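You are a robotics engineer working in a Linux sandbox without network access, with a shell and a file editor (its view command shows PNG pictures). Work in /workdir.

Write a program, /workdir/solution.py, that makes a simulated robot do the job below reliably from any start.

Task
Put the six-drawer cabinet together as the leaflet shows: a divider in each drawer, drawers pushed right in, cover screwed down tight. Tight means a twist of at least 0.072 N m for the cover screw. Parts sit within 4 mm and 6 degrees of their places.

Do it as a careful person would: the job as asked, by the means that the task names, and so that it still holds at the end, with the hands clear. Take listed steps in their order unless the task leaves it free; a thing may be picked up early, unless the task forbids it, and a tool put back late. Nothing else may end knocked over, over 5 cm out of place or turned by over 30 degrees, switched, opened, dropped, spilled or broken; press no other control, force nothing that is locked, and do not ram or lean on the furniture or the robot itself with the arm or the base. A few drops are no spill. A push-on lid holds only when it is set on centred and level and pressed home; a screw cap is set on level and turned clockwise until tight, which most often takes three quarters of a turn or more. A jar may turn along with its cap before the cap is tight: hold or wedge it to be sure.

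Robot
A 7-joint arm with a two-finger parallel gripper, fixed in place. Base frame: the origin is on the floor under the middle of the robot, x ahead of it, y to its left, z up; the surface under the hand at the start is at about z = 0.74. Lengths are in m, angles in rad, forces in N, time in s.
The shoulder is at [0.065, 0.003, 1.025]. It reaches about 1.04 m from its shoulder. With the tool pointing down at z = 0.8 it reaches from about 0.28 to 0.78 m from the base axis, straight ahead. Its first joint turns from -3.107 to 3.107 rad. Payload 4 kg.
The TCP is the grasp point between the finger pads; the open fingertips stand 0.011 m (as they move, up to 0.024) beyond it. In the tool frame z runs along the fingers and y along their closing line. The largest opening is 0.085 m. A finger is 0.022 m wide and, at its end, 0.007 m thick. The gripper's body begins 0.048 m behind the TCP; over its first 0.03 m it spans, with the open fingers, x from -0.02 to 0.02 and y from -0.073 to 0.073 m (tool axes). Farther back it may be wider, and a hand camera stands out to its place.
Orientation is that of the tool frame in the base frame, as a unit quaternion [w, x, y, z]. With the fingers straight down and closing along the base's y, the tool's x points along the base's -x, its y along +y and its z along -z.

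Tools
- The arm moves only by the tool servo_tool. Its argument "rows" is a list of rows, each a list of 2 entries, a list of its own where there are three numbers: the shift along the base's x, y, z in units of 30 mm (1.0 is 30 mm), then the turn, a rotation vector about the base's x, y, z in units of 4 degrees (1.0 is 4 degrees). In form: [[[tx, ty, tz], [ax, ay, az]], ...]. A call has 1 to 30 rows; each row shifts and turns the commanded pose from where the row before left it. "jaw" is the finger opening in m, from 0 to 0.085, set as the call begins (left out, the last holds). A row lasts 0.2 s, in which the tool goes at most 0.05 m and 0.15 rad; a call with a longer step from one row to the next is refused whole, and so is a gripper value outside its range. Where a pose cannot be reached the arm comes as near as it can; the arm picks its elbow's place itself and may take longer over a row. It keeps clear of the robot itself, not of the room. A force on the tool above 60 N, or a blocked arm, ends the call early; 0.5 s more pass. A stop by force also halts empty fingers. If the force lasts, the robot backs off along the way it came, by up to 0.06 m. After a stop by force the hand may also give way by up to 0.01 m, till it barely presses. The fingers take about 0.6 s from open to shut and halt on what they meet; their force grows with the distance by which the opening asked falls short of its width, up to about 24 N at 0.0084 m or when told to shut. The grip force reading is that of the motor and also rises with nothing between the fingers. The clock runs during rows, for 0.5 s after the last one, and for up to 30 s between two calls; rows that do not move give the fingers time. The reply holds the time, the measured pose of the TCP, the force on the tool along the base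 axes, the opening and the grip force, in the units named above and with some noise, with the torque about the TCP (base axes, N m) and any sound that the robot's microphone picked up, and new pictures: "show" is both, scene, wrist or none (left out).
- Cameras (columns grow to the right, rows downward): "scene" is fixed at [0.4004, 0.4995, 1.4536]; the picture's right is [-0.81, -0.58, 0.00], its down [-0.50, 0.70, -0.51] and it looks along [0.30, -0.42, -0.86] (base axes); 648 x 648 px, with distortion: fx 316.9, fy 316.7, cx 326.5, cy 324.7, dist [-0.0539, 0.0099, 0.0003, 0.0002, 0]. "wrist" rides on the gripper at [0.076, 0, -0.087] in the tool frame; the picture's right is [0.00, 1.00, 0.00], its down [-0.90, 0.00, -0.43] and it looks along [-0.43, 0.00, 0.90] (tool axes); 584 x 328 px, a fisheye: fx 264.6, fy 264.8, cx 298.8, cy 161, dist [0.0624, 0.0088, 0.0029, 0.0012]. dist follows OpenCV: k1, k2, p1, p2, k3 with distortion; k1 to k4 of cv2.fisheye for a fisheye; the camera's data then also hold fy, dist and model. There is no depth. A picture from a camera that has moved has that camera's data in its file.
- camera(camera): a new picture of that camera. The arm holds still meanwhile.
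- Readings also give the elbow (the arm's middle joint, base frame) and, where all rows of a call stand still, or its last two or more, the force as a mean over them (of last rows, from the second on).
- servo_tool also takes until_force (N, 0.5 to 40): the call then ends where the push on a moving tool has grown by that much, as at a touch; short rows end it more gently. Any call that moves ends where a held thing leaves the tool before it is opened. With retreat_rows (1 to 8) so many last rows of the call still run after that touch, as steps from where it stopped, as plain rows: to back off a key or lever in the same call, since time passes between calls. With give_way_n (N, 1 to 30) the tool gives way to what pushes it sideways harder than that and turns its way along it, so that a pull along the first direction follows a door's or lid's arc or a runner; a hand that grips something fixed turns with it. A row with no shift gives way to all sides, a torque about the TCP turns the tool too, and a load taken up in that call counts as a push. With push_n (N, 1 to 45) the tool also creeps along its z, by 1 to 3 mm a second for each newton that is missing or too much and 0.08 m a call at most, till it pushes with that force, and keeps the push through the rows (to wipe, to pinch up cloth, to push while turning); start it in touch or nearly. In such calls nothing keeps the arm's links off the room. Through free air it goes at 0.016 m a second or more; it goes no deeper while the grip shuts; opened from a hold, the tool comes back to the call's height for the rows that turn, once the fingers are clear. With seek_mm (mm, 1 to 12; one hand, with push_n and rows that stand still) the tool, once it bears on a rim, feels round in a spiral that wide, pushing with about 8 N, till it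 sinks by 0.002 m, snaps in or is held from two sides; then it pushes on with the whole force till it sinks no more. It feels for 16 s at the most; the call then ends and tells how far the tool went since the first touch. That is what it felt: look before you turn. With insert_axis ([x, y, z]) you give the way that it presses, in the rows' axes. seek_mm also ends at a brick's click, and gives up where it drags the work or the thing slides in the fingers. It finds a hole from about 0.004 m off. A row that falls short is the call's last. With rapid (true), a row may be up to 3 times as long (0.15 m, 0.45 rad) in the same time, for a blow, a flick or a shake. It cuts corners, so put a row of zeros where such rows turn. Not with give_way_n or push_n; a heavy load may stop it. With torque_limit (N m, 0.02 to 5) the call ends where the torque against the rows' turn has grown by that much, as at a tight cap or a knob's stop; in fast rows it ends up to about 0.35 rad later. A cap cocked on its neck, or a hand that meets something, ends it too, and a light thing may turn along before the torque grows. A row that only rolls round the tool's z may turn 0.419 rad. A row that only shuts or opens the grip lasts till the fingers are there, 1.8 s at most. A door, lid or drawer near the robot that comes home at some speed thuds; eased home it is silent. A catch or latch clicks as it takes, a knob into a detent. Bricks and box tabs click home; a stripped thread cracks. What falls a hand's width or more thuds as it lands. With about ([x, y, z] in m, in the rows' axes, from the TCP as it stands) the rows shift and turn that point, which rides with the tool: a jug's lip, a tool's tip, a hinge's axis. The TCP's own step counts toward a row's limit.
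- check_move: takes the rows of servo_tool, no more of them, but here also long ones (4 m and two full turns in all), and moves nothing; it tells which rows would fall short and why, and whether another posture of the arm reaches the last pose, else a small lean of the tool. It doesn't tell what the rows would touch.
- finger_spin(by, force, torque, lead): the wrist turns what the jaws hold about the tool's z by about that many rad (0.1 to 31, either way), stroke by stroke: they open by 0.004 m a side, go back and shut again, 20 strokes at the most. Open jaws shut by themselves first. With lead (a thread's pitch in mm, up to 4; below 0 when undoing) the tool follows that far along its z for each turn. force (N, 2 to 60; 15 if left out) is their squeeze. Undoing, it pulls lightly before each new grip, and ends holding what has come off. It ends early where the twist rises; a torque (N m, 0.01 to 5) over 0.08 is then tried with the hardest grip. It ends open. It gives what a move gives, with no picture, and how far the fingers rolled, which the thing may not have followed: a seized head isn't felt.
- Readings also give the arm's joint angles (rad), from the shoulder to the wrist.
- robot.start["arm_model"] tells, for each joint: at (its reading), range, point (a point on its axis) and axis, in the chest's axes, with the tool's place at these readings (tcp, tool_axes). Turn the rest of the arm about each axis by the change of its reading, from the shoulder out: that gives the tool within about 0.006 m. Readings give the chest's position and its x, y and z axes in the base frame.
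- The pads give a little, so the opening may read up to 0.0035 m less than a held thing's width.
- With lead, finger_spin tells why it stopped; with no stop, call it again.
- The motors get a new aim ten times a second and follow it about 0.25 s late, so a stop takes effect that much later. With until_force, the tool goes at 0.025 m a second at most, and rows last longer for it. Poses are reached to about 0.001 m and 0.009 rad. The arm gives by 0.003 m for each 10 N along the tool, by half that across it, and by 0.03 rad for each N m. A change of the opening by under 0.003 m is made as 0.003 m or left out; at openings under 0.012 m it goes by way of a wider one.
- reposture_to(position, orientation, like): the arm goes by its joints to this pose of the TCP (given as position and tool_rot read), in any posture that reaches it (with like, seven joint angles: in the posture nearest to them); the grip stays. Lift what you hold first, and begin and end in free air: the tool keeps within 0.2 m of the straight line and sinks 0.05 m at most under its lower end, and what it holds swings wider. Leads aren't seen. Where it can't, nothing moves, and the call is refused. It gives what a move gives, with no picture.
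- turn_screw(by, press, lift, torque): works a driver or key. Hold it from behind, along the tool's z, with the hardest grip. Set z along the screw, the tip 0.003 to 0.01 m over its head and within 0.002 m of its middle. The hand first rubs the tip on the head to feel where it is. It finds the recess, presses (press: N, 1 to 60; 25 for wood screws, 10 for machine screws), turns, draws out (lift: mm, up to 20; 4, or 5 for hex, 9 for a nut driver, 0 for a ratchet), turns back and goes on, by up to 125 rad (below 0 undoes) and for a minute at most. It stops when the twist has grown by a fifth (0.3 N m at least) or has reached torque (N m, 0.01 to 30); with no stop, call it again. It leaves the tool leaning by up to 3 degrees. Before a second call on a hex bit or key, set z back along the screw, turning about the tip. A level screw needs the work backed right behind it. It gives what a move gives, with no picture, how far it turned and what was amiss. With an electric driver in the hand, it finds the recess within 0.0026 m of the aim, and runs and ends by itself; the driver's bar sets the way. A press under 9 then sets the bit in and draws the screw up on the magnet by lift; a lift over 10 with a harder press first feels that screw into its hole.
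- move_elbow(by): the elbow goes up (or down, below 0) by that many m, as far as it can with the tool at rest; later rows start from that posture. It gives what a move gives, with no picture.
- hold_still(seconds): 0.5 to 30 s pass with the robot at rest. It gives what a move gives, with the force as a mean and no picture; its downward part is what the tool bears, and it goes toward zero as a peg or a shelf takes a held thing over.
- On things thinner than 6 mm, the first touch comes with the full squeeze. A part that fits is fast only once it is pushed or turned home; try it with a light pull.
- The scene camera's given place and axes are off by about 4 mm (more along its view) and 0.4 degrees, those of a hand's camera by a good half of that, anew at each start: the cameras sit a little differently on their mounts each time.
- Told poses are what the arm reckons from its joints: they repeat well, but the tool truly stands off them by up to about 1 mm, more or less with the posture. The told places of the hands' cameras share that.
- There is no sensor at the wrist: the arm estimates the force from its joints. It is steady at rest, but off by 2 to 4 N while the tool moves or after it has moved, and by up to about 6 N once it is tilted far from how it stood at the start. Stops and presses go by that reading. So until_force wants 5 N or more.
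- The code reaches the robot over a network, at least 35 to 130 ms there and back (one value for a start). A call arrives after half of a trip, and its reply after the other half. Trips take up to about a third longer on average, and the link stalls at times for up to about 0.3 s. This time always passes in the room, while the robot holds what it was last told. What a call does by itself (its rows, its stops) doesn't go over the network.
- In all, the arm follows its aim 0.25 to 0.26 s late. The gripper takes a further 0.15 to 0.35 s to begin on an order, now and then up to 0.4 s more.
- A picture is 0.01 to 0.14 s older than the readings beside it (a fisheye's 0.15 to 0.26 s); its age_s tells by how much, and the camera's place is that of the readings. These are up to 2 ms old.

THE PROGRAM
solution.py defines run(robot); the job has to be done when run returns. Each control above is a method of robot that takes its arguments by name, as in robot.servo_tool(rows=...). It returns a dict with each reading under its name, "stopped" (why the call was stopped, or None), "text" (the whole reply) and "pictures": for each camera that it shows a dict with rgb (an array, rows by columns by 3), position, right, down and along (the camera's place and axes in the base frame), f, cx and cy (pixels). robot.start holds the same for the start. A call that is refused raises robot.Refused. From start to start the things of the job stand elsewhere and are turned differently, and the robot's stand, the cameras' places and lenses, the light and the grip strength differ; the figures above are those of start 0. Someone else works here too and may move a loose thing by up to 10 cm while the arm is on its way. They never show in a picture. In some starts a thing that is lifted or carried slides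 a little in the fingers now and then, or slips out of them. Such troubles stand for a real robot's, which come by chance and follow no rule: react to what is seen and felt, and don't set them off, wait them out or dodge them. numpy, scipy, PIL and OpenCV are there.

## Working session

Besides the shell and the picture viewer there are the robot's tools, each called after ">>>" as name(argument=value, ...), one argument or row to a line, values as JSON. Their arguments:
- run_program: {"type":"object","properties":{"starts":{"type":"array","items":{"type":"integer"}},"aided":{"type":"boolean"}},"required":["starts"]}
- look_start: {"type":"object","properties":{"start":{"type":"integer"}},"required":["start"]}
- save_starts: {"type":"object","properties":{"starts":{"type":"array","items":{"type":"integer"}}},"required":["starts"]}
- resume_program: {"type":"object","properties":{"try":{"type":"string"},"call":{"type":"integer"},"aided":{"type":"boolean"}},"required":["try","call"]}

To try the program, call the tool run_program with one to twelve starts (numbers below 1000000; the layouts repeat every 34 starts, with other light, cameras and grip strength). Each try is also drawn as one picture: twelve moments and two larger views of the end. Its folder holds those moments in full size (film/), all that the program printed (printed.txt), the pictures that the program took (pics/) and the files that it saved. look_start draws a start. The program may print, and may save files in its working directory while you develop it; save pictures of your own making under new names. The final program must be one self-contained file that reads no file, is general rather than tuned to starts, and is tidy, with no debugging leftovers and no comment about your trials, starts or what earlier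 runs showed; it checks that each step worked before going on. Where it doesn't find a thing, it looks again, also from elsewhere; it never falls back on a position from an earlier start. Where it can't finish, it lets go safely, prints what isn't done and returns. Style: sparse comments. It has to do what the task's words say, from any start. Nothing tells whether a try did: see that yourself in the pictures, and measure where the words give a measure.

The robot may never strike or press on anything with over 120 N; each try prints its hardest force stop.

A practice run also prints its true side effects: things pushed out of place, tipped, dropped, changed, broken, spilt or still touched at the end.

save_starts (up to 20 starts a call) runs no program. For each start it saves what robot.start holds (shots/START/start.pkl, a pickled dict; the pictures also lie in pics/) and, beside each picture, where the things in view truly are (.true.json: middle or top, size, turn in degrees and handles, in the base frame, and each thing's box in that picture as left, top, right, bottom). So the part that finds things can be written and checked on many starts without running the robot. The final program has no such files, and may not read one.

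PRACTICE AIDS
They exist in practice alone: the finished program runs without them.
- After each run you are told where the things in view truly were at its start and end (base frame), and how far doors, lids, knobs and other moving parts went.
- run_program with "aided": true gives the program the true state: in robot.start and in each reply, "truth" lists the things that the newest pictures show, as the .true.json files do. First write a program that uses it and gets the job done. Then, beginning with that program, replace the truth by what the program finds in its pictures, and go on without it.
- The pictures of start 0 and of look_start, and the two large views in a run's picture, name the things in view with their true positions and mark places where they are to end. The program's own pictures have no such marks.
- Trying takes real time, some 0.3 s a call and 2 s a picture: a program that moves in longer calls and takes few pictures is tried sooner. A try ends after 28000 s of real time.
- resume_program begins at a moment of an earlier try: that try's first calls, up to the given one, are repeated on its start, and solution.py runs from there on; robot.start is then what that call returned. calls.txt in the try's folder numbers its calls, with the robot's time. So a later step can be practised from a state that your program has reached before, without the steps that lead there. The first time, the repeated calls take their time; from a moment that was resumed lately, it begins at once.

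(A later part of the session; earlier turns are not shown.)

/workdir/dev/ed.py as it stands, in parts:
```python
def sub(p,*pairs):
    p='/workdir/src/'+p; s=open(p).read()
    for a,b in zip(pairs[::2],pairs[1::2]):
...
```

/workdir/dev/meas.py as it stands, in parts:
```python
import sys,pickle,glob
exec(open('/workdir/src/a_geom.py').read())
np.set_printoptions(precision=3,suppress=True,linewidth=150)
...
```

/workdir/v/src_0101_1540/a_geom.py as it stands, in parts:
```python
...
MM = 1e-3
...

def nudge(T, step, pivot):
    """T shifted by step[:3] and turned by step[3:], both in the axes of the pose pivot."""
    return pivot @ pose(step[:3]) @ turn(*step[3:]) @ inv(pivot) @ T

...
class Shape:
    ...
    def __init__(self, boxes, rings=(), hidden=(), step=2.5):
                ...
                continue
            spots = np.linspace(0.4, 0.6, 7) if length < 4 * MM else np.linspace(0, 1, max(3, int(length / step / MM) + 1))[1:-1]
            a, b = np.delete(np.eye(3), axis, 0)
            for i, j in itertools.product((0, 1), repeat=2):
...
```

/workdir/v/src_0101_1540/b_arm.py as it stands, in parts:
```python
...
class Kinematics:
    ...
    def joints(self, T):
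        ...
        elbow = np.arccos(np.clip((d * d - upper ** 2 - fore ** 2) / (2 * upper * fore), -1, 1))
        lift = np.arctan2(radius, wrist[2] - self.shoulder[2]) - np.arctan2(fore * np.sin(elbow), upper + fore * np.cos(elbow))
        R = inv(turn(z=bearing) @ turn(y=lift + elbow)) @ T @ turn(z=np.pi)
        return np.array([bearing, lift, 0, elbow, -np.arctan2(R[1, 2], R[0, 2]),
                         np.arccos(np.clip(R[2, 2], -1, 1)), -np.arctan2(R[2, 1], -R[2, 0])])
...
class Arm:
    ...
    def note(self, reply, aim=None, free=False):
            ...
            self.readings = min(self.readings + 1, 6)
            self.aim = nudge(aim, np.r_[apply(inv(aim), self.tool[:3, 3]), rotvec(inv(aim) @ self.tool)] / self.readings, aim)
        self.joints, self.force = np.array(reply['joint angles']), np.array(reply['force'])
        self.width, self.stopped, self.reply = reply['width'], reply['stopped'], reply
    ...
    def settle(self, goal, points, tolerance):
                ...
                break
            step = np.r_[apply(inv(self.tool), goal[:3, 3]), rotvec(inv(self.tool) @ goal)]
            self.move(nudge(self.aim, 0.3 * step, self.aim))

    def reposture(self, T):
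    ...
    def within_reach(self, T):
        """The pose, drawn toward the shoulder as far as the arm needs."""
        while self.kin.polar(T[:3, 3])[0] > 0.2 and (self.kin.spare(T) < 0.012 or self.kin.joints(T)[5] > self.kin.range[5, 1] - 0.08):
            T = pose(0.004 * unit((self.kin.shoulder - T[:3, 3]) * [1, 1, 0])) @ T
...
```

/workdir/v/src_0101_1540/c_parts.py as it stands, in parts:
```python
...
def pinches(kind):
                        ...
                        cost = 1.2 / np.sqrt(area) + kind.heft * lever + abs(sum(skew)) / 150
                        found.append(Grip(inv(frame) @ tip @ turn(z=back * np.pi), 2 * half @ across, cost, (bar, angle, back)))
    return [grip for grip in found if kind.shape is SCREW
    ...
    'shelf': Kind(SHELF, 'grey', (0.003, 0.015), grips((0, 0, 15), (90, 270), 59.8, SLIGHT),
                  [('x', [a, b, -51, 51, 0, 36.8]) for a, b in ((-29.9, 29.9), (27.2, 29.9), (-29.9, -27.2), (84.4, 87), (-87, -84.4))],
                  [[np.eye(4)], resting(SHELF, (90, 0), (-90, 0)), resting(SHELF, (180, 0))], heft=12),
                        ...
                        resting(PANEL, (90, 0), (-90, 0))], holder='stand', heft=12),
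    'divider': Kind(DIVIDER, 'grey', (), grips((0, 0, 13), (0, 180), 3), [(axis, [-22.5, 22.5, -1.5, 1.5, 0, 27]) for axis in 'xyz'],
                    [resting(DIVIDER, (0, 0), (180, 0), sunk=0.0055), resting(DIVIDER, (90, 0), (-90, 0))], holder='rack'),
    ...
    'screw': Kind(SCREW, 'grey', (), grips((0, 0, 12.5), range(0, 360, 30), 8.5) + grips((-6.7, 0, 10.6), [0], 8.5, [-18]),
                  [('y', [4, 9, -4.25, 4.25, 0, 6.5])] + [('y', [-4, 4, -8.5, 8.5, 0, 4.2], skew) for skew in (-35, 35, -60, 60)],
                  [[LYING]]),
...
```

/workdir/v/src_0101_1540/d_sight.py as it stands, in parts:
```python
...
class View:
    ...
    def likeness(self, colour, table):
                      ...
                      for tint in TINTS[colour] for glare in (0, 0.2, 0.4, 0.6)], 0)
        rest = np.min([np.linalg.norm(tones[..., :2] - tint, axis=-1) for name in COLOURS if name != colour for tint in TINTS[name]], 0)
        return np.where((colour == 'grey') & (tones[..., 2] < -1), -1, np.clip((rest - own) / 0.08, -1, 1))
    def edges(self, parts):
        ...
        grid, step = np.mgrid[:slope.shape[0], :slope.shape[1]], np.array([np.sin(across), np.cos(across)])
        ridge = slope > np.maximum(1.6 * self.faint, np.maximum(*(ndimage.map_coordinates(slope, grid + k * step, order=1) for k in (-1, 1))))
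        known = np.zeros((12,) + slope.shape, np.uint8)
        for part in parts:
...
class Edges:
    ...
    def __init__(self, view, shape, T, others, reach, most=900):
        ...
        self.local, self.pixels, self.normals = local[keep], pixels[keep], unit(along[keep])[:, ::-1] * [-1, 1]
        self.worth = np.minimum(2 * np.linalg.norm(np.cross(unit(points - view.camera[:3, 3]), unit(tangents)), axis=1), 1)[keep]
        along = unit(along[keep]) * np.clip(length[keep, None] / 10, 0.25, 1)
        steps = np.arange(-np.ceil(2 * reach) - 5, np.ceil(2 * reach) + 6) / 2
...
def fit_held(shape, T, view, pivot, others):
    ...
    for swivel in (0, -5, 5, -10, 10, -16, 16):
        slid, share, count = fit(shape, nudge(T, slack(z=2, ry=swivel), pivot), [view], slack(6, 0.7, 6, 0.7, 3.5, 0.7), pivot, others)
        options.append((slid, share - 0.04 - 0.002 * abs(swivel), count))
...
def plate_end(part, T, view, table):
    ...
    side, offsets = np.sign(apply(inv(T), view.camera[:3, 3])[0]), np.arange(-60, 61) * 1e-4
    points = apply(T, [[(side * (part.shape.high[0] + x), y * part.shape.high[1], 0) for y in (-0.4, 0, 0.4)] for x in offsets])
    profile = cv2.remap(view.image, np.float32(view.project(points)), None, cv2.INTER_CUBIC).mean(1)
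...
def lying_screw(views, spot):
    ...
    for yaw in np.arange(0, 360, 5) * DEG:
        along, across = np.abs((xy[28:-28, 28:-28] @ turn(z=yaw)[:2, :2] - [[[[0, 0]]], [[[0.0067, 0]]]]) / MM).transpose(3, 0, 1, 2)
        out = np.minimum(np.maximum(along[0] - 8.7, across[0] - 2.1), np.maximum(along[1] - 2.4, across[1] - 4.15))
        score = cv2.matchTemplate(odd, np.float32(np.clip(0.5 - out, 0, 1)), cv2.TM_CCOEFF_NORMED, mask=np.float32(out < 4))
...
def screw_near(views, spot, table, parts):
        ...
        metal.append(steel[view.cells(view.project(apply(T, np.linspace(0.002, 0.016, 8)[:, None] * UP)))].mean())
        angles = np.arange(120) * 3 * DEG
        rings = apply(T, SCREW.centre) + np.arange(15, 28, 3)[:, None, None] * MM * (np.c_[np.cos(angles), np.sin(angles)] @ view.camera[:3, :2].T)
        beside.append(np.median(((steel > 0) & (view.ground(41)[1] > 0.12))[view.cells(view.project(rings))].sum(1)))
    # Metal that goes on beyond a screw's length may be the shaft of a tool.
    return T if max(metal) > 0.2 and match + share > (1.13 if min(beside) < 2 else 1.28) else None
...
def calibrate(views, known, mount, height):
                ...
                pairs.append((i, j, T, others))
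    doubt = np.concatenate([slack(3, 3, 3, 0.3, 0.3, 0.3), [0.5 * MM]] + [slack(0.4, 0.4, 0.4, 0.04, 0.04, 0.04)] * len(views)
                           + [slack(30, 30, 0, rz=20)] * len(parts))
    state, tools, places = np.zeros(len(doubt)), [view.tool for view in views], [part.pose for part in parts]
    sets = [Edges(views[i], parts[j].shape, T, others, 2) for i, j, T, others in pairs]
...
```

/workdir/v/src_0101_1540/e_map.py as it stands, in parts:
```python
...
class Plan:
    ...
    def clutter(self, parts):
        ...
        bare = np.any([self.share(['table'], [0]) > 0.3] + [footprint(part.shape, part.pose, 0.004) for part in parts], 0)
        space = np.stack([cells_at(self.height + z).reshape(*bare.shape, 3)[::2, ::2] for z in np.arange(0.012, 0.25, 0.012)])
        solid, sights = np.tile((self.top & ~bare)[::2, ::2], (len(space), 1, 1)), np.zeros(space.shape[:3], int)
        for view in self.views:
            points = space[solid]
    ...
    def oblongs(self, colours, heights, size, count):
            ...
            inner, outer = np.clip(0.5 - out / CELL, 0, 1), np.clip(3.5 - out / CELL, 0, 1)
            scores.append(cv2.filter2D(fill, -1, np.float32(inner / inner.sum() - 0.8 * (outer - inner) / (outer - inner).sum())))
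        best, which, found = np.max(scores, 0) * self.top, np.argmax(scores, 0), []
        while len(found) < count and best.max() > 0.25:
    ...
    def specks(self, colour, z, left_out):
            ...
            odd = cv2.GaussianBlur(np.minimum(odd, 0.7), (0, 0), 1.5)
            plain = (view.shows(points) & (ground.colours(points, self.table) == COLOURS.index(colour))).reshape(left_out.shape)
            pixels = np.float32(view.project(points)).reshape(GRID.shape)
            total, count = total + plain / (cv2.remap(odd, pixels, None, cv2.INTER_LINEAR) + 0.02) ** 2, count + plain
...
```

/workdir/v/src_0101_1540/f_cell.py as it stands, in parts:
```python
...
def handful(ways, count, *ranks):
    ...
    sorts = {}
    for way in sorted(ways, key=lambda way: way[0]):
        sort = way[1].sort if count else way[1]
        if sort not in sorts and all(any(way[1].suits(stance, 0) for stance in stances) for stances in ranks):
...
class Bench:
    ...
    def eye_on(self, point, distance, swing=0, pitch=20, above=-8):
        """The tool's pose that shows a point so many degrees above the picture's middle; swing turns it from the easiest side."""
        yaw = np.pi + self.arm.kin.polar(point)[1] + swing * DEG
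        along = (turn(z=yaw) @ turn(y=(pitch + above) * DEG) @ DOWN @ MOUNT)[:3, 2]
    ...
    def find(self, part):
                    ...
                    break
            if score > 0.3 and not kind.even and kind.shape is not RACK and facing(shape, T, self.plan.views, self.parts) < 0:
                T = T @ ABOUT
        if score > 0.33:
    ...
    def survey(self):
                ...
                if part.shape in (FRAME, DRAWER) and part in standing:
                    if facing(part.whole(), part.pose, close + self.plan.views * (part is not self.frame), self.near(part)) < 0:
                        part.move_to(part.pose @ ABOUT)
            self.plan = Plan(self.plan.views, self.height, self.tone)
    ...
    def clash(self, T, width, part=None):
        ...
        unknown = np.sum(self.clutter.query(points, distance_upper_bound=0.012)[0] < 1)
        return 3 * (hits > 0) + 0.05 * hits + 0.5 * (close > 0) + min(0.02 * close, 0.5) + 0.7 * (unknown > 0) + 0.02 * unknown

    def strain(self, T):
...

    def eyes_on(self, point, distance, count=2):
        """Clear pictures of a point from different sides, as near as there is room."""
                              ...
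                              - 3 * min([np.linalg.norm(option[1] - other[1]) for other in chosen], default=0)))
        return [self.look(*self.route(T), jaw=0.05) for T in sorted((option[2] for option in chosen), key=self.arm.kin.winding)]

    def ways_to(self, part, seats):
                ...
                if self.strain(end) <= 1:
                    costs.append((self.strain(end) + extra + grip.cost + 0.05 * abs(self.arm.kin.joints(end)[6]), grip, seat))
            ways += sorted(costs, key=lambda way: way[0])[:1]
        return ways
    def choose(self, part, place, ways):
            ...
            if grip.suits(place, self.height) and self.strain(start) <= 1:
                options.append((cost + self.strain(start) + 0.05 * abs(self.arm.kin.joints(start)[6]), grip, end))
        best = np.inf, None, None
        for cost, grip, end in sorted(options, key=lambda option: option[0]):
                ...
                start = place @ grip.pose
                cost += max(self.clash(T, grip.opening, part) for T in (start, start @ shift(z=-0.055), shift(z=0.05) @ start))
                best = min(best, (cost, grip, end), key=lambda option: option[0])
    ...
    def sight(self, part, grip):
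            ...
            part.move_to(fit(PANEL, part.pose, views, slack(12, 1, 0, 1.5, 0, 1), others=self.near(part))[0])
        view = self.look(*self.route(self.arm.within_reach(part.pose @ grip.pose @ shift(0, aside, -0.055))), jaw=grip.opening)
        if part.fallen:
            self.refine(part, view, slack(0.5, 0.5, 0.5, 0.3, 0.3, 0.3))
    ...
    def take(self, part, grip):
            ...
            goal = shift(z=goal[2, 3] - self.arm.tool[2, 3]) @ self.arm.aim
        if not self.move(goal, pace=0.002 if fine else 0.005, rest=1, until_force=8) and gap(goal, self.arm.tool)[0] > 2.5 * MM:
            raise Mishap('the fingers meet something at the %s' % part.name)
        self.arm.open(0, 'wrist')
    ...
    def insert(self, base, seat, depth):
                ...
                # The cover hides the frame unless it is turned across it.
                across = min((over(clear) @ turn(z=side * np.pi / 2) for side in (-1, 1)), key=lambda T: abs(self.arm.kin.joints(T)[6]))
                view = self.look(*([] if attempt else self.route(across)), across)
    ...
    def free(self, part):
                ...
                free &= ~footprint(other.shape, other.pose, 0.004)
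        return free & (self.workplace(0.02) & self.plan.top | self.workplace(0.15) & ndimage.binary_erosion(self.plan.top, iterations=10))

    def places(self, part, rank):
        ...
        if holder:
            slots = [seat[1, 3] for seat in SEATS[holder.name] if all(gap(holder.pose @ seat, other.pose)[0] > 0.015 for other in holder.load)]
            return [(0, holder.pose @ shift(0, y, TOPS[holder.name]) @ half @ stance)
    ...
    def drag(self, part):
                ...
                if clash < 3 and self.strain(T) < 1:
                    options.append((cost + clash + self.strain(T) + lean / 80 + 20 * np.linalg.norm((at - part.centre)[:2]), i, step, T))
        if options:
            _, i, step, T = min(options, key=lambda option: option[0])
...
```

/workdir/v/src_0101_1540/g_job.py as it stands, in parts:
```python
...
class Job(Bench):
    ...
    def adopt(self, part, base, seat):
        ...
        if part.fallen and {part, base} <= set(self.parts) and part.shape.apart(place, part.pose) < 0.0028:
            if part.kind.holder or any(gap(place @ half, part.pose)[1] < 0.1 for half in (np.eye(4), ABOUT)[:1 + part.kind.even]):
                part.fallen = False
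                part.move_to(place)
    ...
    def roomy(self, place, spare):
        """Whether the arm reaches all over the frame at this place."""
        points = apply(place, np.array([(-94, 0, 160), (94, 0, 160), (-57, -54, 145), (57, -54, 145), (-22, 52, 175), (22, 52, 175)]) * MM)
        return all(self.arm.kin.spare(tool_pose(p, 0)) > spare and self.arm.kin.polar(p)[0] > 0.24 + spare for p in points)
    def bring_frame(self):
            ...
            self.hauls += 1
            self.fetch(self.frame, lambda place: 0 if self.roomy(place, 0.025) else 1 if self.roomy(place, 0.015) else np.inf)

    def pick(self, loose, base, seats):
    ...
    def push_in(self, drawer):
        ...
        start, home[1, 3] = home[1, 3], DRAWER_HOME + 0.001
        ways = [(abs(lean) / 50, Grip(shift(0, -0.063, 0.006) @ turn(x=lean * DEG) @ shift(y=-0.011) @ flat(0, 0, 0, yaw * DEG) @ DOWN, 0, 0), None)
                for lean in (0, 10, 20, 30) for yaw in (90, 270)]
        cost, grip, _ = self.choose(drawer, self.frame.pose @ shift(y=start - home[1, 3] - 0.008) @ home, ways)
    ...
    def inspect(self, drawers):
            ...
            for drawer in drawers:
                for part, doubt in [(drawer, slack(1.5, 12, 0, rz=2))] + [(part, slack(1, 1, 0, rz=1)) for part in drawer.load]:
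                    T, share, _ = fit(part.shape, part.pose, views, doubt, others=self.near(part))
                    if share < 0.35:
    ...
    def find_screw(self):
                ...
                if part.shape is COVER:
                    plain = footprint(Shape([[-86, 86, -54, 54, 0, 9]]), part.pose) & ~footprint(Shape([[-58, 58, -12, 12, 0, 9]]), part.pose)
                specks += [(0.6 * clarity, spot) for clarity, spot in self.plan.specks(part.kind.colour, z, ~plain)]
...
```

```bash
cd /workdir && cat > /tmp/wrap.py <<'E'
exec(open('/workdir/dev/ed.py').read())
import re
def brk(p, tail):
    """Breaks the line before `tail`, aligned with the innermost open bracket."""
    path='/workdir/src/'+p; s=open(path).read(); assert s.count(tail)==1,(p,tail,s.count(tail))
    i=s.index(tail); a=s.rfind('\n',0,i)+1; head=s[a:i]; st=[]
    for k,c in enumerate(head):
        if c in '([{': st.append(k)
        elif c in ')]}' and st: st.pop()
    ind=st[-1]+1 if st else len(head)-len(head.lstrip())
    open(path,'w').write(s[:i].rstrip(' ')+'\n'+' '*ind+s[i:])
for p,t in [
 ('b_arm.py','or self.kin.joints(T)[5] > self.kin.range'),
 ('c_parts.py','2 * half @ across, cost, (bar'),
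 ('c_parts.py','for a, b in ((-29.9, 29.9), (27.2'),
 ('c_parts.py',"[(axis, [-22.5, 22.5, -1.5, 1.5, 0, 27]) for axis in 'xyz']"),
 ('c_parts.py',"+ [('y', [-4, 4, -8.5, 8.5, 0, 4.2], skew)"),
 ('d_sight.py','for name in COLOURS if name != colour for tint'),
 ('d_sight.py','slack(6, 0.7, 6, 0.7, 3.5, 0.7), pivot'),
 ('d_sight.py','for x in offsets])'),
 ('f_cell.py','for T in (start, start @ shift(z=-0.055)'),
 ('f_cell.py','key=lambda T: abs(self.arm.kin.joints(T)[6]))'),
 ('f_cell.py','| self.workplace(0.15) & ndimage'),
 ('f_cell.py','if all(gap(holder.pose @ seat, other.pose)[0] > 0.015'),
 ('f_cell.py','key=lambda way: way[0])\n        bearing'),
 ('g_job.py','(-22, 52, 175), (22, 52, 175)]) * MM)'),
 ]: brk(p,t)
sub('a_geom.py',"""            spots = np.linspace(0.4, 0.6, 7) if length < 4 * MM else np.linspace(0, 1, max(3, int(length / step / MM) + 1))[1:-1]
""","""            count = max(3, int(length / step / MM) + 1)
            spots = np.linspace(0.4, 0.6, 7) if length < 4 * MM else np.linspace(0, 1, count)[1:-1]
""")
sub('b_arm.py',"""        lift = np.arctan2(radius, wrist[2] - self.shoulder[2]) - np.arctan2(fore * np.sin(elbow), upper + fore * np.cos(elbow))
""","""        lift = np.arctan2(radius, wrist[2] - self.shoulder[2])
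        lift -= np.arctan2(fore * np.sin(elbow), upper + fore * np.cos(elbow))
""","""            self.aim = nudge(aim, np.r_[apply(inv(aim), self.tool[:3, 3]), rotvec(inv(aim) @ self.tool)] / self.readings, aim)
""","""            self.aim = nudge(aim, step_to(aim, self.tool) / self.readings, aim)
""","""            step = np.r_[apply(inv(self.tool), goal[:3, 3]), rotvec(inv(self.tool) @ goal)]
            self.move(nudge(self.aim, 0.3 * step, self.aim))
""","""            self.move(nudge(self.aim, 0.3 * step_to(self.tool, goal), self.aim))
""")
sub('a_geom.py',"""def nudge(T, step, pivot):
""","""def step_to(A, B):
    \"\"\"The shift and the turn that lead from pose A to pose B, in the axes of A.\"\"\"
    return np.r_[apply(inv(A), B[:3, 3]), rotvec(inv(A) @ B)]


def nudge(T, step, pivot):
""")
sub('d_sight.py',"""        ridge = slope > np.maximum(1.6 * self.faint, np.maximum(*(ndimage.map_coordinates(slope, grid + k * step, order=1) for k in (-1, 1))))
""","""        flanks = np.maximum(*(ndimage.map_coordinates(slope, grid + k * step, order=1) for k in (-1, 1)))
        ridge = slope > np.maximum(1.6 * self.faint, flanks)
""","""        self.worth = np.minimum(2 * np.linalg.norm(np.cross(unit(points - view.camera[:3, 3]), unit(tangents)), axis=1), 1)[keep]
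""","""        broadside = np.linalg.norm(np.cross(unit(points - view.camera[:3, 3]), unit(tangents)), axis=1)
        self.worth = np.minimum(2 * broadside, 1)[keep]
""","""        along, across = np.abs((xy[28:-28, 28:-28] @ turn(z=yaw)[:2, :2] - [[[[0, 0]]], [[[0.0067, 0]]]]) / MM).transpose(3, 0, 1, 2)
""","""        local = xy[28:-28, 28:-28] @ turn(z=yaw)[:2, :2]
        along, across = np.abs(np.array([local, local - [0.0067, 0]]) / MM).transpose(3, 0, 1, 2)
""","""        angles = np.arange(120) * 3 * DEG
        rings = apply(T, SCREW.centre) + np.arange(15, 28, 3)[:, None, None] * MM * (np.c_[np.cos(angles), np.sin(angles)] @ view.camera[:3, :2].T)
""","""        angles = np.arange(120) * 3 * DEG
        circle = np.c_[np.cos(angles), np.sin(angles)] @ view.camera[:3, :2].T
        rings = apply(T, SCREW.centre) + np.arange(15, 28, 3)[:, None, None] * MM * circle
""","""    doubt = np.concatenate([slack(3, 3, 3, 0.3, 0.3, 0.3), [0.5 * MM]] + [slack(0.4, 0.4, 0.4, 0.04, 0.04, 0.04)] * len(views)
                           + [slack(30, 30, 0, rz=20)] * len(parts))
""","""    doubt = np.concatenate([slack(3, 3, 3, 0.3, 0.3, 0.3), [0.5 * MM]]
                           + [slack(0.4, 0.4, 0.4, 0.04, 0.04, 0.04)] * len(views) + [slack(30, 30, 0, rz=20)] * len(parts))
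""")
sub('e_map.py',"""        space = np.stack([cells_at(self.height + z).reshape(*bare.shape, 3)[::2, ::2] for z in np.arange(0.012, 0.25, 0.012)])
""","""        space = np.stack([cells_at(self.height + z).reshape(*bare.shape, 3)[::2, ::2]
                          for z in np.arange(0.012, 0.25, 0.012)])
""","""            scores.append(cv2.filter2D(fill, -1, np.float32(inner / inner.sum() - 0.8 * (outer - inner) / (outer - inner).sum())))
""","""            rim = outer - inner
            scores.append(cv2.filter2D(fill, -1, np.float32(inner / inner.sum() - 0.8 * rim / rim.sum())))
""","""            plain = (view.shows(points) & (ground.colours(points, self.table) == COLOURS.index(colour))).reshape(left_out.shape)
""","""            plain = view.shows(points) & (ground.colours(points, self.table) == COLOURS.index(colour))
            plain = plain.reshape(left_out.shape)
""")
sub('f_cell.py',"""        \"\"\"The tool's pose that shows a point so many degrees above the picture's middle; swing turns it from the easiest side.\"\"\"
""","""        \"\"\"A tool pose that shows a point so many degrees above the picture's middle, swung from the easiest side.\"\"\"
""","""            if score > 0.3 and not kind.even and kind.shape is not RACK and facing(shape, T, self.plan.views, self.parts) < 0:
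""","""            if score > 0.3 and kind.shape in (FRAME, DRAWER) and facing(shape, T, self.plan.views, self.parts) < 0:
""","""                    if facing(part.whole(), part.pose, close + self.plan.views * (part is not self.frame), self.near(part)) < 0:
""","""                    views = close if part is self.frame else close + self.plan.views
                    if facing(part.whole(), part.pose, views, self.near(part)) < 0:
""","""        return 3 * (hits > 0) + 0.05 * hits + 0.5 * (close > 0) + min(0.02 * close, 0.5) + 0.7 * (unknown > 0) + 0.02 * unknown
""","""        return (3 * (hits > 0) + 0.05 * hits + 0.5 * (close > 0) + min(0.02 * close, 0.5)
                + 0.7 * (unknown > 0) + 0.02 * unknown)
""","""        return [self.look(*self.route(T), jaw=0.05) for T in sorted((option[2] for option in chosen), key=self.arm.kin.winding)]
""","""        tour = sorted((option[2] for option in chosen), key=self.arm.kin.winding)
        return [self.look(*self.route(T), jaw=0.05) for T in tour]
""","""                    costs.append((self.strain(end) + extra + grip.cost + 0.05 * abs(self.arm.kin.joints(end)[6]), grip, seat))
""","""                    costs.append((self.strain(end) + extra + grip.cost + 0.05 * self.roll(end), grip, seat))
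""","""self.strain(start) + 0.05 * abs(self.arm.kin.joints(start)[6]), grip, end))
""","""self.strain(start) + 0.05 * self.roll(start), grip, end))
""","""    def eyes_on(self""","""    def roll(self, T):
        return abs(self.arm.kin.joints(T)[6])

    def eyes_on(self""","""        view = self.look(*self.route(self.arm.within_reach(part.pose @ grip.pose @ shift(0, aside, -0.055))), jaw=grip.opening)
""","""        above = self.arm.within_reach(part.pose @ grip.pose @ shift(0, aside, -0.055))
        view = self.look(*self.route(above), jaw=grip.opening)
""","""        if not self.move(goal, pace=0.002 if fine else 0.005, rest=1, until_force=8) and gap(goal, self.arm.tool)[0] > 2.5 * MM:
""","""        arrived = self.move(goal, pace=0.002 if fine else 0.005, rest=1, until_force=8)
        if not arrived and gap(goal, self.arm.tool)[0] > 2.5 * MM:
""","""                    options.append((cost + clash + self.strain(T) + lean / 80 + 20 * np.linalg.norm((at - part.centre)[:2]), i, step, T))
""","""                    lever = np.linalg.norm((at - part.centre)[:2])
                    options.append((cost + clash + self.strain(T) + lean / 80 + 20 * lever, i, step, T))
""")
s=open('/workdir/src/f_cell.py').read()
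s,n=re.subn(r',\n +key=lambda T: abs\(self.arm.kin.joints\(T\)\[6\]\)\)', ', key=self.roll)', s); assert n==1
open('/workdir/src/f_cell.py','w').write(s)
sub('g_job.py',"""            if part.kind.holder or any(gap(place @ half, part.pose)[1] < 0.1 for half in (np.eye(4), ABOUT)[:1 + part.kind.even]):
""","""            halves = [np.eye(4)] + [ABOUT] * part.kind.even
            if part.kind.holder or any(gap(place @ half, part.pose)[1] < 0.1 for half in halves):
""","""            self.fetch(self.frame, lambda place: 0 if self.roomy(place, 0.025) else 1 if self.roomy(place, 0.015) else np.inf)
""","""            self.fetch(self.frame, lambda T: 0 if self.roomy(T, 0.025) else 1 if self.roomy(T, 0.015) else np.inf)
""","""        ways = [(abs(lean) / 50, Grip(shift(0, -0.063, 0.006) @ turn(x=lean * DEG) @ shift(y=-0.011) @ flat(0, 0, 0, yaw * DEG) @ DOWN, 0, 0), None)
""","""        knob = shift(0, -0.063, 0.006)
        ways = [(lean / 50, Grip(knob @ turn(x=lean * DEG) @ flat(0, -0.011, 0, yaw * DEG) @ DOWN, 0, 0), None)
""","""                for part, doubt in [(drawer, slack(1.5, 12, 0, rz=2))] + [(part, slack(1, 1, 0, rz=1)) for part in drawer.load]:
""","""                for part in drawer.family():
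                    doubt = slack(1.5, 12, 0, rz=2) if part is drawer else slack(1, 1, 0, rz=1)
""","""                    plain = footprint(Shape([[-86, 86, -54, 54, 0, 9]]), part.pose) & ~footprint(Shape([[-58, 58, -12, 12, 0, 9]]), part.pose)
""","""                    face, handle = (footprint(Shape([[-x, x, -y, y, 0, 9]]), part.pose) for x, y in ((86, 54), (58, 12)))
                    plain = face & ~handle
""","""        for _, spot in sorted(specks, key=lambda speck: -speck[0] / (1 + sum(np.linalg.norm(speck[1] - old) < 0.01 for old in self.blanks)))[:6]:
""","""        specks.sort(key=lambda speck: -speck[0] / (1 + sum(np.linalg.norm(speck[1] - old) < 0.01 for old in self.blanks)))
        for _, spot in specks[:6]:
""","""        offsets = [(0, 7), (0, 0), (0, 0)] + [0.4 * np.sqrt(i) * np.array([np.cos(2.4 * i), np.sin(2.4 * i)]) for i in range(16)]
""","""        spiral = [0.4 * np.sqrt(i) * np.array([np.cos(2.4 * i), np.sin(2.4 * i)]) for i in range(16)]
        offsets = [(0, 7), (0, 0), (0, 0)] + spiral
""","""                T, share, _ = fit(SCREW, T, [view], slack(2.5, 1, 0, 1.5, 5), flat(*T[:3, 3], np.arctan2(sight[1], sight[0])))
""","""                pivot = flat(*T[:3, 3], np.arctan2(sight[1], sight[0]))
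                T, share, _ = fit(SCREW, T, [view], slack(2.5, 1, 0, 1.5, 5), pivot)
""")
E
python /tmp/wrap.py && awk 'length>125{print FILENAME":"FNR":"length": "$0}' src/*.py; ./build.sh final; diff /tmp/before.py solution.py | grep '^>' | cut -c1-135 | head -90; python - <<'E'
exec(open('/workdir/solution.py').read())
print([k for k,v in KINDS.items() if not v.even])
E
```

```text
2038 solution.py
> def step_to(A, B):
>     """The shift and the turn that lead from pose A to pose B, in the axes of A."""
>     return np.r_[apply(inv(A), B[:3, 3]), rotvec(inv(A) @ B)]
> 
> 
>             count = max(3, int(length / step / MM) + 1)
>             spots = np.linspace(0.4, 0.6, 7) if length < 4 * MM else np.linspace(0, 1, count)[1:-1]
>         lift = np.arctan2(radius, wrist[2] - self.shoulder[2])
>         lift -= np.arctan2(fore * np.sin(elbow), upper + fore * np.cos(elbow))
>             self.aim = nudge(aim, step_to(aim, self.tool) / self.readings, aim)
>             self.move(nudge(self.aim, 0.3 * step_to(self.tool, goal), self.aim))
>         while self.kin.polar(T[:3, 3])[0] > 0.2 and (self.kin.spare(T) < 0.012
>                                                      or self.kin.joints(T)[5] > self.kin.range[5, 1] - 0.08):
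>                         found.append(Grip(inv(frame) @ tip @ turn(z=back * np.pi),
>                                           2 * half @ across, cost, (bar, angle, back)))
>                   [('x', [a, b, -51, 51, 0, 36.8])
>                    for a, b in ((-29.9, 29.9), (27.2, 29.9), (-29.9, -27.2), (84.4, 87), (-87, -84.4))],
>     'divider': Kind(DIVIDER, 'grey', (), grips((0, 0, 13), (0, 180), 3),
>                     [(axis, [-22.5, 22.5, -1.5, 1.5, 0, 27]) for axis in 'xyz'],
>                   [('y', [4, 9, -4.25, 4.25, 0, 6.5])]
>                   + [('y', [-4, 4, -8.5, 8.5, 0, 4.2], skew) for skew in (-35, 35, -60, 60)],
>         rest = np.min([np.linalg.norm(tones[..., :2] - tint, axis=-1)
>                        for name in COLOURS if name != colour for tint in TINTS[name]], 0)
>         flanks = np.maximum(*(ndimage.map_coordinates(slope, grid + k * step, order=1) for k in (-1, 1)))
>         ridge = slope > np.maximum(1.6 * self.faint, flanks)
>         broadside = np.linalg.norm(np.cross(unit(points - view.camera[:3, 3]), unit(tangents)), axis=1)
>         self.worth = np.minimum(2 * broadside, 1)[keep]
>         slid, share, count = fit(shape, nudge(T, slack(z=2, ry=swivel), pivot), [view],
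>                                  slack(6, 0.7, 6, 0.7, 3.5, 0.7), pivot, others)
>     points = apply(T, [[(side * (part.shape.high[0] + x), y * part.shape.high[1], 0) for y in (-0.4, 0, 0.4)]
>                        for x in offsets])
>         local = xy[28:-28, 28:-28] @ turn(z=yaw)[:2, :2]
>         along, across = np.abs(np.array([local, local - [0.0067, 0]]) / MM).transpose(3, 0, 1, 2)
>         circle = np.c_[np.cos(angles), np.sin(angles)] @ view.camera[:3, :2].T
>         rings = apply(T, SCREW.centre) + np.arange(15, 28, 3)[:, None, None] * MM * circle
>     doubt = np.concatenate([slack(3, 3, 3, 0.3, 0.3, 0.3), [0.5 * MM]]
>                            + [slack(0.4, 0.4, 0.4, 0.04, 0.04, 0.04)] * len(views) + [slack(30, 30, 0, rz=20)] * len(parts))
>         space = np.stack([cells_at(self.height + z).reshape(*bare.shape, 3)[::2, ::2]
>                           for z in np.arange(0.012, 0.25, 0.012)])
>             rim = outer - inner
>             scores.append(cv2.filter2D(fill, -1, np.float32(inner / inner.sum() - 0.8 * rim / rim.sum())))
>             plain = view.shows(points) & (ground.colours(points, self.table) == COLOURS.index(colour))
>             plain = plain.reshape(left_out.shape)
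>         """A tool pose that shows a point so many degrees above the picture's middle, swung from the easiest side."""
>             if score > 0.3 and kind.shape in (FRAME, DRAWER) and facing(shape, T, self.plan.views, self.parts) < 0:
>                     views = close if part is self.frame else close + self.plan.views
>                     if facing(part.whole(), part.pose, views, self.near(part)) < 0:
>         return (3 * (hits > 0) + 0.05 * hits + 0.5 * (close > 0) + min(0.02 * close, 0.5)
>                 + 0.7 * (unknown > 0) + 0.02 * unknown)
>     def roll(self, T):
>         return abs(self.arm.kin.joints(T)[6])
> 
>         tour = sorted((option[2] for option in chosen), key=self.arm.kin.winding)
>         return [self.look(*self.route(T), jaw=0.05) for T in tour]
>                     costs.append((self.strain(end) + extra + grip.cost + 0.05 * self.roll(end), grip, seat))
>                 options.append((cost + self.strain(start) + 0.05 * self.roll(start), grip, end))
>                 cost += max(self.clash(T, grip.opening, part)
>                             for T in (start, start @ shift(z=-0.055), shift(z=0.05) @ start))
>         above = self.arm.within_reach(part.pose @ grip.pose @ shift(0, aside, -0.055))
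>         view = self.look(*self.route(above), jaw=grip.opening)
>         arrived = self.move(goal, pace=0.002 if fine else 0.005, rest=1, until_force=8)
>         if not arrived and gap(goal, self.arm.tool)[0] > 2.5 * MM:
>                 across = min((over(clear) @ turn(z=side * np.pi / 2) for side in (-1, 1)), key=self.roll)
>         return free & (self.workplace(0.02) & self.plan.top
>                        | self.workplace(0.15) & ndimage.binary_erosion(self.plan.top, iterations=10))
>             slots = [seat[1, 3] for seat in SEATS[holder.name]
>                      if all(gap(holder.pose @ seat, other.pose)[0] > 0.015 for other in holder.load)]
>         steps = sorted(((hindrance(step) + 0.3 * part.tries.count(i), i, step) for i, step in enumerate(steps)),
>                        key=lambda way: way[0])
>                     lever = np.linalg.norm((at - part.centre)[:2])
>                     options.append((cost + clash + self.strain(T) + lean / 80 + 20 * lever, i, step, T))
>             halves = [np.eye(4)] + [ABOUT] * part.kind.even
>             if part.kind.holder or any(gap(place @ half, part.pose)[1] < 0.1 for half in halves):
>         points = apply(place, np.array([(-94, 0, 160), (94, 0, 160), (-57, -54, 145), (57, -54, 145),
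>                                         (-22, 52, 175), (22, 52, 175)]) * MM)
>             self.fetch(self.frame, lambda T: 0 if self.roomy(T, 0.025) else 1 if self.roomy(T, 0.015) else np.inf)
>         knob = shift(0, -0.063, 0.006)
>         ways = [(lean / 50, Grip(knob @ turn(x=lean * DEG) @ flat(0, -0.011, 0, yaw * DEG) @ DOWN, 0, 0), None)
>                 for part in drawer.family():
>                     doubt = slack(1.5, 12, 0, rz=2) if part is drawer else slack(1, 1, 0, rz=1)
>                     face, handle = (footprint(Shape([[-x, x, -y, y, 0, 9]]), part.pose) for x, y in ((86, 54), (58, 12)))
>                     plain = face & ~handle
>         specks.sort(key=lambda speck: -speck[0] / (1 + sum(np.linalg.norm(speck[1] - old) < 0.01 for old in self.blanks)))
>         for _, spot in specks[:6]:
>         spiral = [0.4 * np.sqrt(i) * np.array([np.cos(2.4 * i), np.sin(2.4 * i)]) for i in range(16)]
>         offsets = [(0, 7), (0, 0), (0, 0)] + spiral
>                 pivot = flat(*T[:3, 3], np.arctan2(sight[1], sight[0]))
>                 T, share, _ = fit(SCREW, T, [view], slack(2.5, 1, 0, 1.5, 5), pivot)
['frame', 'blue drawer', 'yellow drawer', 'rack']
```

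>>> run_program(
  starts=[34,37,38,39,54,55],
  aided=false,
)

```text
start 34: the program ran to its end; ended at 1981 s after 623 calls; force stops 0; side effects: none; picture: runs/040_start34/film.png
truly, at the start (base frame, m): cabinet frame middle [0.574, 0.001, 0.786], turned -119.0 degrees; cabinet back panel middle [0.552, -0.225, 0.78], turned -92.0 degrees; cabinet shelf middle [0.641, -0.222, 0.758], turned -89.0 degrees; blue plastic drawer middle [0.432, 0.274, 0.756], turned -82.0 degrees; white divider middle [0.461, 0.172, 0.758], turned -86.0 degrees; blue plastic drawer middle [0.498, 0.492, 0.756], turned 124.0 degrees; white divider middle [0.494, 0.175, 0.758], turned -86.0 degrees; blue plastic drawer middle [0.632, 0.348, 0.756], turned -98.0 degrees; white divider middle [0.528, 0.177, 0.758], turned -86.0 degrees; yellow plastic drawer middle [0.456, 0.377, 0.756], turned -81.0 degrees; white divider middle [0.562, 0.179, 0.758], turned -86.0 degrees; yellow plastic drawer middle [0.602, 0.269, 0.756], turned -88.0 degrees; white divider middle [0.596, 0.182, 0.758], turned -86.0 degrees; yellow plastic drawer middle [0.668, 0.521, 0.756], turned 130.0 degrees; white divider middle [0.63, 0.184, 0.758], turned -86.0 degrees; cabinet cover middle [0.439, -0.235, 0.762], turned -90.0 degrees
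truly, at the end (base frame, m): cabinet frame middle [0.574, 0.0, 0.786], turned -119.0 degrees; cabinet shelf middle [0.573, 0.002, 0.808], turned -119.0 degrees; blue plastic drawer middle [0.595, 0.054, 0.772], turned -118.0 degrees; blue plastic drawer middle [0.54, -0.046, 0.772], turned -119.0 degrees; blue plastic drawer middle [0.568, 0.004, 0.772], turned -119.0 degrees; yellow plastic drawer middle [0.569, 0.005, 0.81], turned -119.0 degrees; yellow plastic drawer middle [0.596, 0.054, 0.81], turned -119.0 degrees; yellow plastic drawer middle [0.541, -0.045, 0.81], turned -119.0 degrees; cabinet cover middle [0.574, 0.001, 0.848], turned 61.0 degrees; cover screw middle [0.619, 0.083, 0.827], turned -78.0 degrees; slotted divider block middle [0.566, 0.18, 0.747], turned -86.0 degrees; slotted panel block middle [0.552, -0.225, 0.75], turned -92.0 degrees; leaflet middle [0.847, -0.074, 0.873], turned -96.0 degrees
The cabinet is assembled.

start 37: the program ran to its end; ended at 2129 s after 695 calls; force stops 0; side effects: none; picture: runs/040_start37/film.png
truly, at the start (base frame, m): cabinet frame middle [0.633, -0.05, 0.786], turned -139.0 degrees; cabinet back panel middle [0.647, -0.285, 0.78], turned -90.0 degrees; cabinet shelf middle [0.78, -0.269, 0.758], turned -5.0 degrees; blue plastic drawer middle [0.538, 0.228, 0.756], turned -89.0 degrees; white divider middle [0.511, 0.125, 0.758], turned -87.0 degrees; blue plastic drawer middle [0.576, 0.427, 0.756], turned 164.0 degrees; white divider middle [0.545, 0.127, 0.758], turned -87.0 degrees; blue plastic drawer middle [0.816, 0.307, 0.756], turned -98.0 degrees; white divider middle [0.579, 0.129, 0.758], turned -87.0 degrees; yellow plastic drawer middle [0.571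, 0.305, 0.756], turned -84.0 degrees; white divider middle [0.613, 0.131, 0.758], turned -87.0 degrees; yellow plastic drawer middle [0.738, 0.216, 0.756], turned -93.0 degrees; white divider middle [0.647, 0.133, 0.758], turned -87.0 degrees; yellow plastic drawer middle [0.765, 0.465, 0.756], turned 108.0 degrees; white divider middle [0.681, 0.135, 0.758], turned -87.0 degrees; cabinet cover middle [0.551, -0.284, 0.762], turned -89.0 degrees
truly, at the end (base frame, m): cabinet frame middle [0.633, -0.051, 0.786], turned -140.0 degrees; cabinet shelf middle [0.631, -0.049, 0.808], turned -139.0 degrees; blue plastic drawer middle [0.672, -0.008, 0.772], turned -139.0 degrees; blue plastic drawer middle [0.629, -0.045, 0.772], turned -140.0 degrees; blue plastic drawer middle [0.585, -0.081, 0.772], turned -140.0 degrees; yellow plastic drawer middle [0.628, -0.045, 0.81], turned -140.0 degrees; yellow plastic drawer middle [0.671, -0.009, 0.81], turned -139.0 degrees; yellow plastic drawer middle [0.584, -0.082, 0.81], turned -140.0 degrees; cabinet cover middle [0.633, -0.05, 0.848], turned 41.0 degrees; cover screw middle [0.704, 0.01, 0.827], turned -111.0 degrees; slotted divider block middle [0.616, 0.131, 0.747], turned -87.0 degrees; slotted panel block middle [0.647, -0.285, 0.75], turned -90.0 degrees
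The cabinet is assembled.

start 38: the program ran to its end; ended at 2246 s after 716 calls; force stops 0; side effects: none; picture: runs/040_start38/film.png
truly, at the start (base frame, m): cabinet frame middle [0.607, 0.076, 0.786], turned -2.0 degrees; cabinet back panel middle [0.518, -0.134, 0.78], turned -96.0 degrees; cabinet shelf middle [0.654, -0.126, 0.758], turned -104.0 degrees; blue plastic drawer middle [0.392, 0.374, 0.756], turned -88.0 degrees; white divider middle [0.355, 0.199, 0.758], turned -65.0 degrees; blue plastic drawer middle [0.414, 0.612, 0.756], turned 118.0 degrees; white divider middle [0.385, 0.214, 0.758], turned -65.0 degrees; blue plastic drawer middle [0.561, 0.442, 0.756], turned -87.0 degrees; white divider middle [0.416, 0.228, 0.758], turned -65.0 degrees; yellow plastic drawer middle [0.37, 0.458, 0.756], turned -95.0 degrees; white divider middle [0.447, 0.243, 0.758], turned -65.0 degrees; yellow plastic drawer middle [0.651, 0.251, 0.756], turned -83.0 degrees; white divider middle [0.478, 0.257, 0.758], turned -65.0 degrees; yellow plastic drawer middle [0.632, 0.569, 0.756], turned -72.0 degrees; white divider middle [0.508, 0.272, 0.758], turned -65.0 degrees; cabinet cover middle [0.393, -0.103, 0.762], turned -84.0 degrees
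truly, at the end (base frame, m): cabinet frame middle [0.608, 0.076, 0.786], turned -2.0 degrees; cabinet shelf middle [0.607, 0.073, 0.808], turned -3.0 degrees; blue plastic drawer middle [0.608, 0.068, 0.772], turned -2.0 degrees; blue plastic drawer middle [0.664, 0.064, 0.772], turned -3.0 degrees; blue plastic drawer middle [0.55, 0.071, 0.772], turned -3.0 degrees; yellow plastic drawer middle [0.607, 0.067, 0.81], turned -3.0 degrees; yellow plastic drawer middle [0.55, 0.07, 0.81], turned -3.0 degrees; yellow plastic drawer middle [0.664, 0.064, 0.81], turned -3.0 degrees; cabinet cover middle [0.607, 0.076, 0.848], turned -2.0 degrees; cover screw middle [0.702, 0.072, 0.827], turned -15.0 degrees; slotted panel block middle [0.518, -0.134, 0.75], turned -96.0 degrees; slotted divider block middle [0.45, 0.244, 0.747], turned -65.0 degrees; leaflet middle [0.842, 0.144, 0.873], turned -90.0 degrees; green screwdriver middle [0.421, -0.305, 0.755], turned -22.0 degrees
The cabinet is assembled.

start 39: the program ran to its end; ended at 1873 s after 556 calls; force stops 0; side effects: none; picture: runs/040_start39/film.png
truly, at the start (base frame, m): cabinet frame middle [0.517, 0.082, 0.786], turned -58.0 degrees; cabinet back panel middle [0.736, -0.024, 0.78], turned -52.0 degrees; cabinet shelf middle [0.783, 0.105, 0.758], turned -31.0 degrees; blue plastic drawer middle [0.316, 0.272, 0.756], turned -39.0 degrees; white divider middle [0.402, 0.207, 0.758], turned -43.0 degrees; blue plastic drawer middle [0.182, 0.434, 0.756], turned -21.0 degrees; white divider middle [0.425, 0.232, 0.758], turned -43.0 degrees; blue plastic drawer middle [0.395, 0.485, 0.756], turned -39.0 degrees; white divider middle [0.448, 0.257, 0.758], turned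 -43.0 degrees; yellow plastic drawer middle [0.285, 0.347, 0.756], turned -44.0 degrees; white divider middle [0.471, 0.282, 0.758], turned -43.0 degrees; yellow plastic drawer middle [0.428, 0.374, 0.756], turned -60.0 degrees; white divider middle [0.494, 0.307, 0.758], turned -43.0 degrees; yellow plastic drawer middle [0.305, 0.587, 0.756], turned -80.0 degrees; white divider middle [0.517, 0.333, 0.758], turned -43.0 degrees; cabinet cover middle [0.662, -0.103, 0.762], turned -50.0 degrees
truly, at the end (base frame, m): cabinet frame middle [0.516, 0.082, 0.786], turned -58.0 degrees; cabinet shelf middle [0.515, 0.08, 0.808], turned 122.0 degrees; blue plastic drawer middle [0.541, 0.03, 0.772], turned -58.0 degrees; blue plastic drawer middle [0.511, 0.077, 0.772], turned -58.0 degrees; blue plastic drawer middle [0.481, 0.126, 0.772], turned -58.0 degrees; yellow plastic drawer middle [0.54, 0.029, 0.81], turned -58.0 degrees; yellow plastic drawer middle [0.481, 0.126, 0.81], turned -58.0 degrees; yellow plastic drawer middle [0.511, 0.078, 0.81], turned -59.0 degrees; cabinet cover middle [0.517, 0.082, 0.848], turned -58.0 degrees; cover screw middle [0.466, 0.161, 0.827], turned -8.0 degrees; slotted panel block middle [0.736, -0.024, 0.75], turned -52.0 degrees; slotted divider block middle [0.472, 0.284, 0.747], turned -43.0 degrees
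The cabinet is assembled.

start 54: the program ran to its end; ended at 1937 s after 587 calls; force stops 0; side effects: none; picture: runs/040_start54/film.png
truly, at the start (base frame, m): cabinet frame middle [0.671, -0.032, 0.786], turned -83.0 degrees; cabinet back panel middle [0.562, -0.306, 0.78], turned -87.0 degrees; cabinet shelf middle [0.686, -0.296, 0.758], turned -105.0 degrees; blue plastic drawer middle [0.421, 0.223, 0.756], turned -83.0 degrees; white divider middle [0.415, 0.133, 0.758], turned -90.0 degrees; blue plastic drawer middle [0.493, 0.433, 0.756], turned -121.0 degrees; white divider middle [0.449, 0.133, 0.758], turned -90.0 degrees; blue plastic drawer middle [0.633, 0.303, 0.756], turned -89.0 degrees; white divider middle [0.483, 0.133, 0.758], turned -90.0 degrees; yellow plastic drawer middle [0.499, 0.324, 0.756], turned -105.0 degrees; white divider middle [0.517, 0.133, 0.758], turned -90.0 degrees; yellow plastic drawer middle [0.704, 0.215, 0.756], turned -89.0 degrees; white divider middle [0.551, 0.133, 0.758], turned -90.0 degrees; yellow plastic drawer middle [0.668, 0.42, 0.756], turned 125.0 degrees; white divider middle [0.585, 0.133, 0.758], turned -90.0 degrees; cabinet cover middle [0.436, -0.303, 0.762], turned -99.0 degrees
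truly, at the end (base frame, m): cabinet frame middle [0.672, -0.032, 0.786], turned -82.0 degrees; cabinet shelf middle [0.67, -0.033, 0.808], turned -83.0 degrees; blue plastic drawer middle [0.665, -0.032, 0.772], turned -83.0 degrees; blue plastic drawer middle [0.673, -0.089, 0.772], turned -83.0 degrees; blue plastic drawer middle [0.657, 0.023, 0.772], turned -82.0 degrees; yellow plastic drawer middle [0.665, -0.033, 0.81], turned -83.0 degrees; yellow plastic drawer middle [0.658, 0.022, 0.81], turned -83.0 degrees; yellow plastic drawer middle [0.672, -0.089, 0.81], turned -83.0 degrees; cabinet cover middle [0.672, -0.031, 0.848], turned -82.0 degrees; cover screw middle [0.66, 0.061, 0.827], turned -67.0 degrees; cover screw middle [0.684, -0.125, 0.827], turned 154.0 degrees; slotted divider block middle [0.52, 0.133, 0.747], turned -90.0 degrees; slotted panel block middle [0.562, -0.306, 0.75], turned -87.0 degrees; leaflet middle [0.894, -0.049, 0.873], turned -90.0 degrees
The cabinet is assembled.

start 55: the program ran to its end; ended at 2403 s after 768 calls; force stops 0; side effects: none; picture: runs/040_start55/film.png
truly, at the start (base frame, m): cabinet frame middle [0.684, 0.055, 0.786], turned -115.0 degrees; cabinet back panel middle [0.599, -0.185, 0.78], turned -94.0 degrees; cabinet shelf middle [0.739, -0.199, 0.758], turned -113.0 degrees; blue plastic drawer middle [0.473, 0.318, 0.756], turned -92.0 degrees; white divider middle [0.429, 0.222, 0.758], turned -92.0 degrees; blue plastic drawer middle [0.506, 0.557, 0.756], turned -158.0 degrees; white divider middle [0.463, 0.221, 0.758], turned -92.0 degrees; blue plastic drawer middle [0.679, 0.429, 0.756], turned -88.0 degrees; white divider middle [0.497, 0.22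, 0.758], turned -92.0 degrees; yellow plastic drawer middle [0.465, 0.429, 0.756], turned -86.0 degrees; white divider middle [0.531, 0.219, 0.758], turned -92.0 degrees; yellow plastic drawer middle [0.74, 0.288, 0.756], turned -61.0 degrees; white divider middle [0.565, 0.218, 0.758], turned -92.0 degrees; yellow plastic drawer middle [0.715, 0.559, 0.756], turned -104.0 degrees; white divider middle [0.599, 0.217, 0.758], turned -92.0 degrees; cabinet cover middle [0.483, -0.194, 0.762], turned -99.0 degrees
truly, at the end (base frame, m): cabinet frame middle [0.685, 0.055, 0.786], turned -115.0 degrees; cabinet shelf middle [0.683, 0.056, 0.808], turned -115.0 degrees; blue plastic drawer middle [0.703, 0.109, 0.772], turned -115.0 degrees; blue plastic drawer middle [0.678, 0.058, 0.772], turned -115.0 degrees; blue plastic drawer middle [0.654, 0.006, 0.772], turned -115.0 degrees; yellow plastic drawer middle [0.703, 0.11, 0.81], turned -115.0 degrees; yellow plastic drawer middle [0.679, 0.058, 0.81], turned -115.0 degrees; yellow plastic drawer middle [0.654, 0.007, 0.81], turned -115.0 degrees; cabinet cover middle [0.685, 0.054, 0.848], turned 65.0 degrees; cover screw middle [0.834, 0.101, 0.743], turned 66.0 degrees; cover screw middle [0.724, 0.14, 0.827], turned -65.0 degrees; slotted panel block middle [0.6, -0.185, 0.75], turned -94.0 degrees; slotted divider block middle [0.534, 0.219, 0.747], turned -92.0 degrees
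Not done: screwing the cover down and the steps after it; the screw cannot be taken.
```

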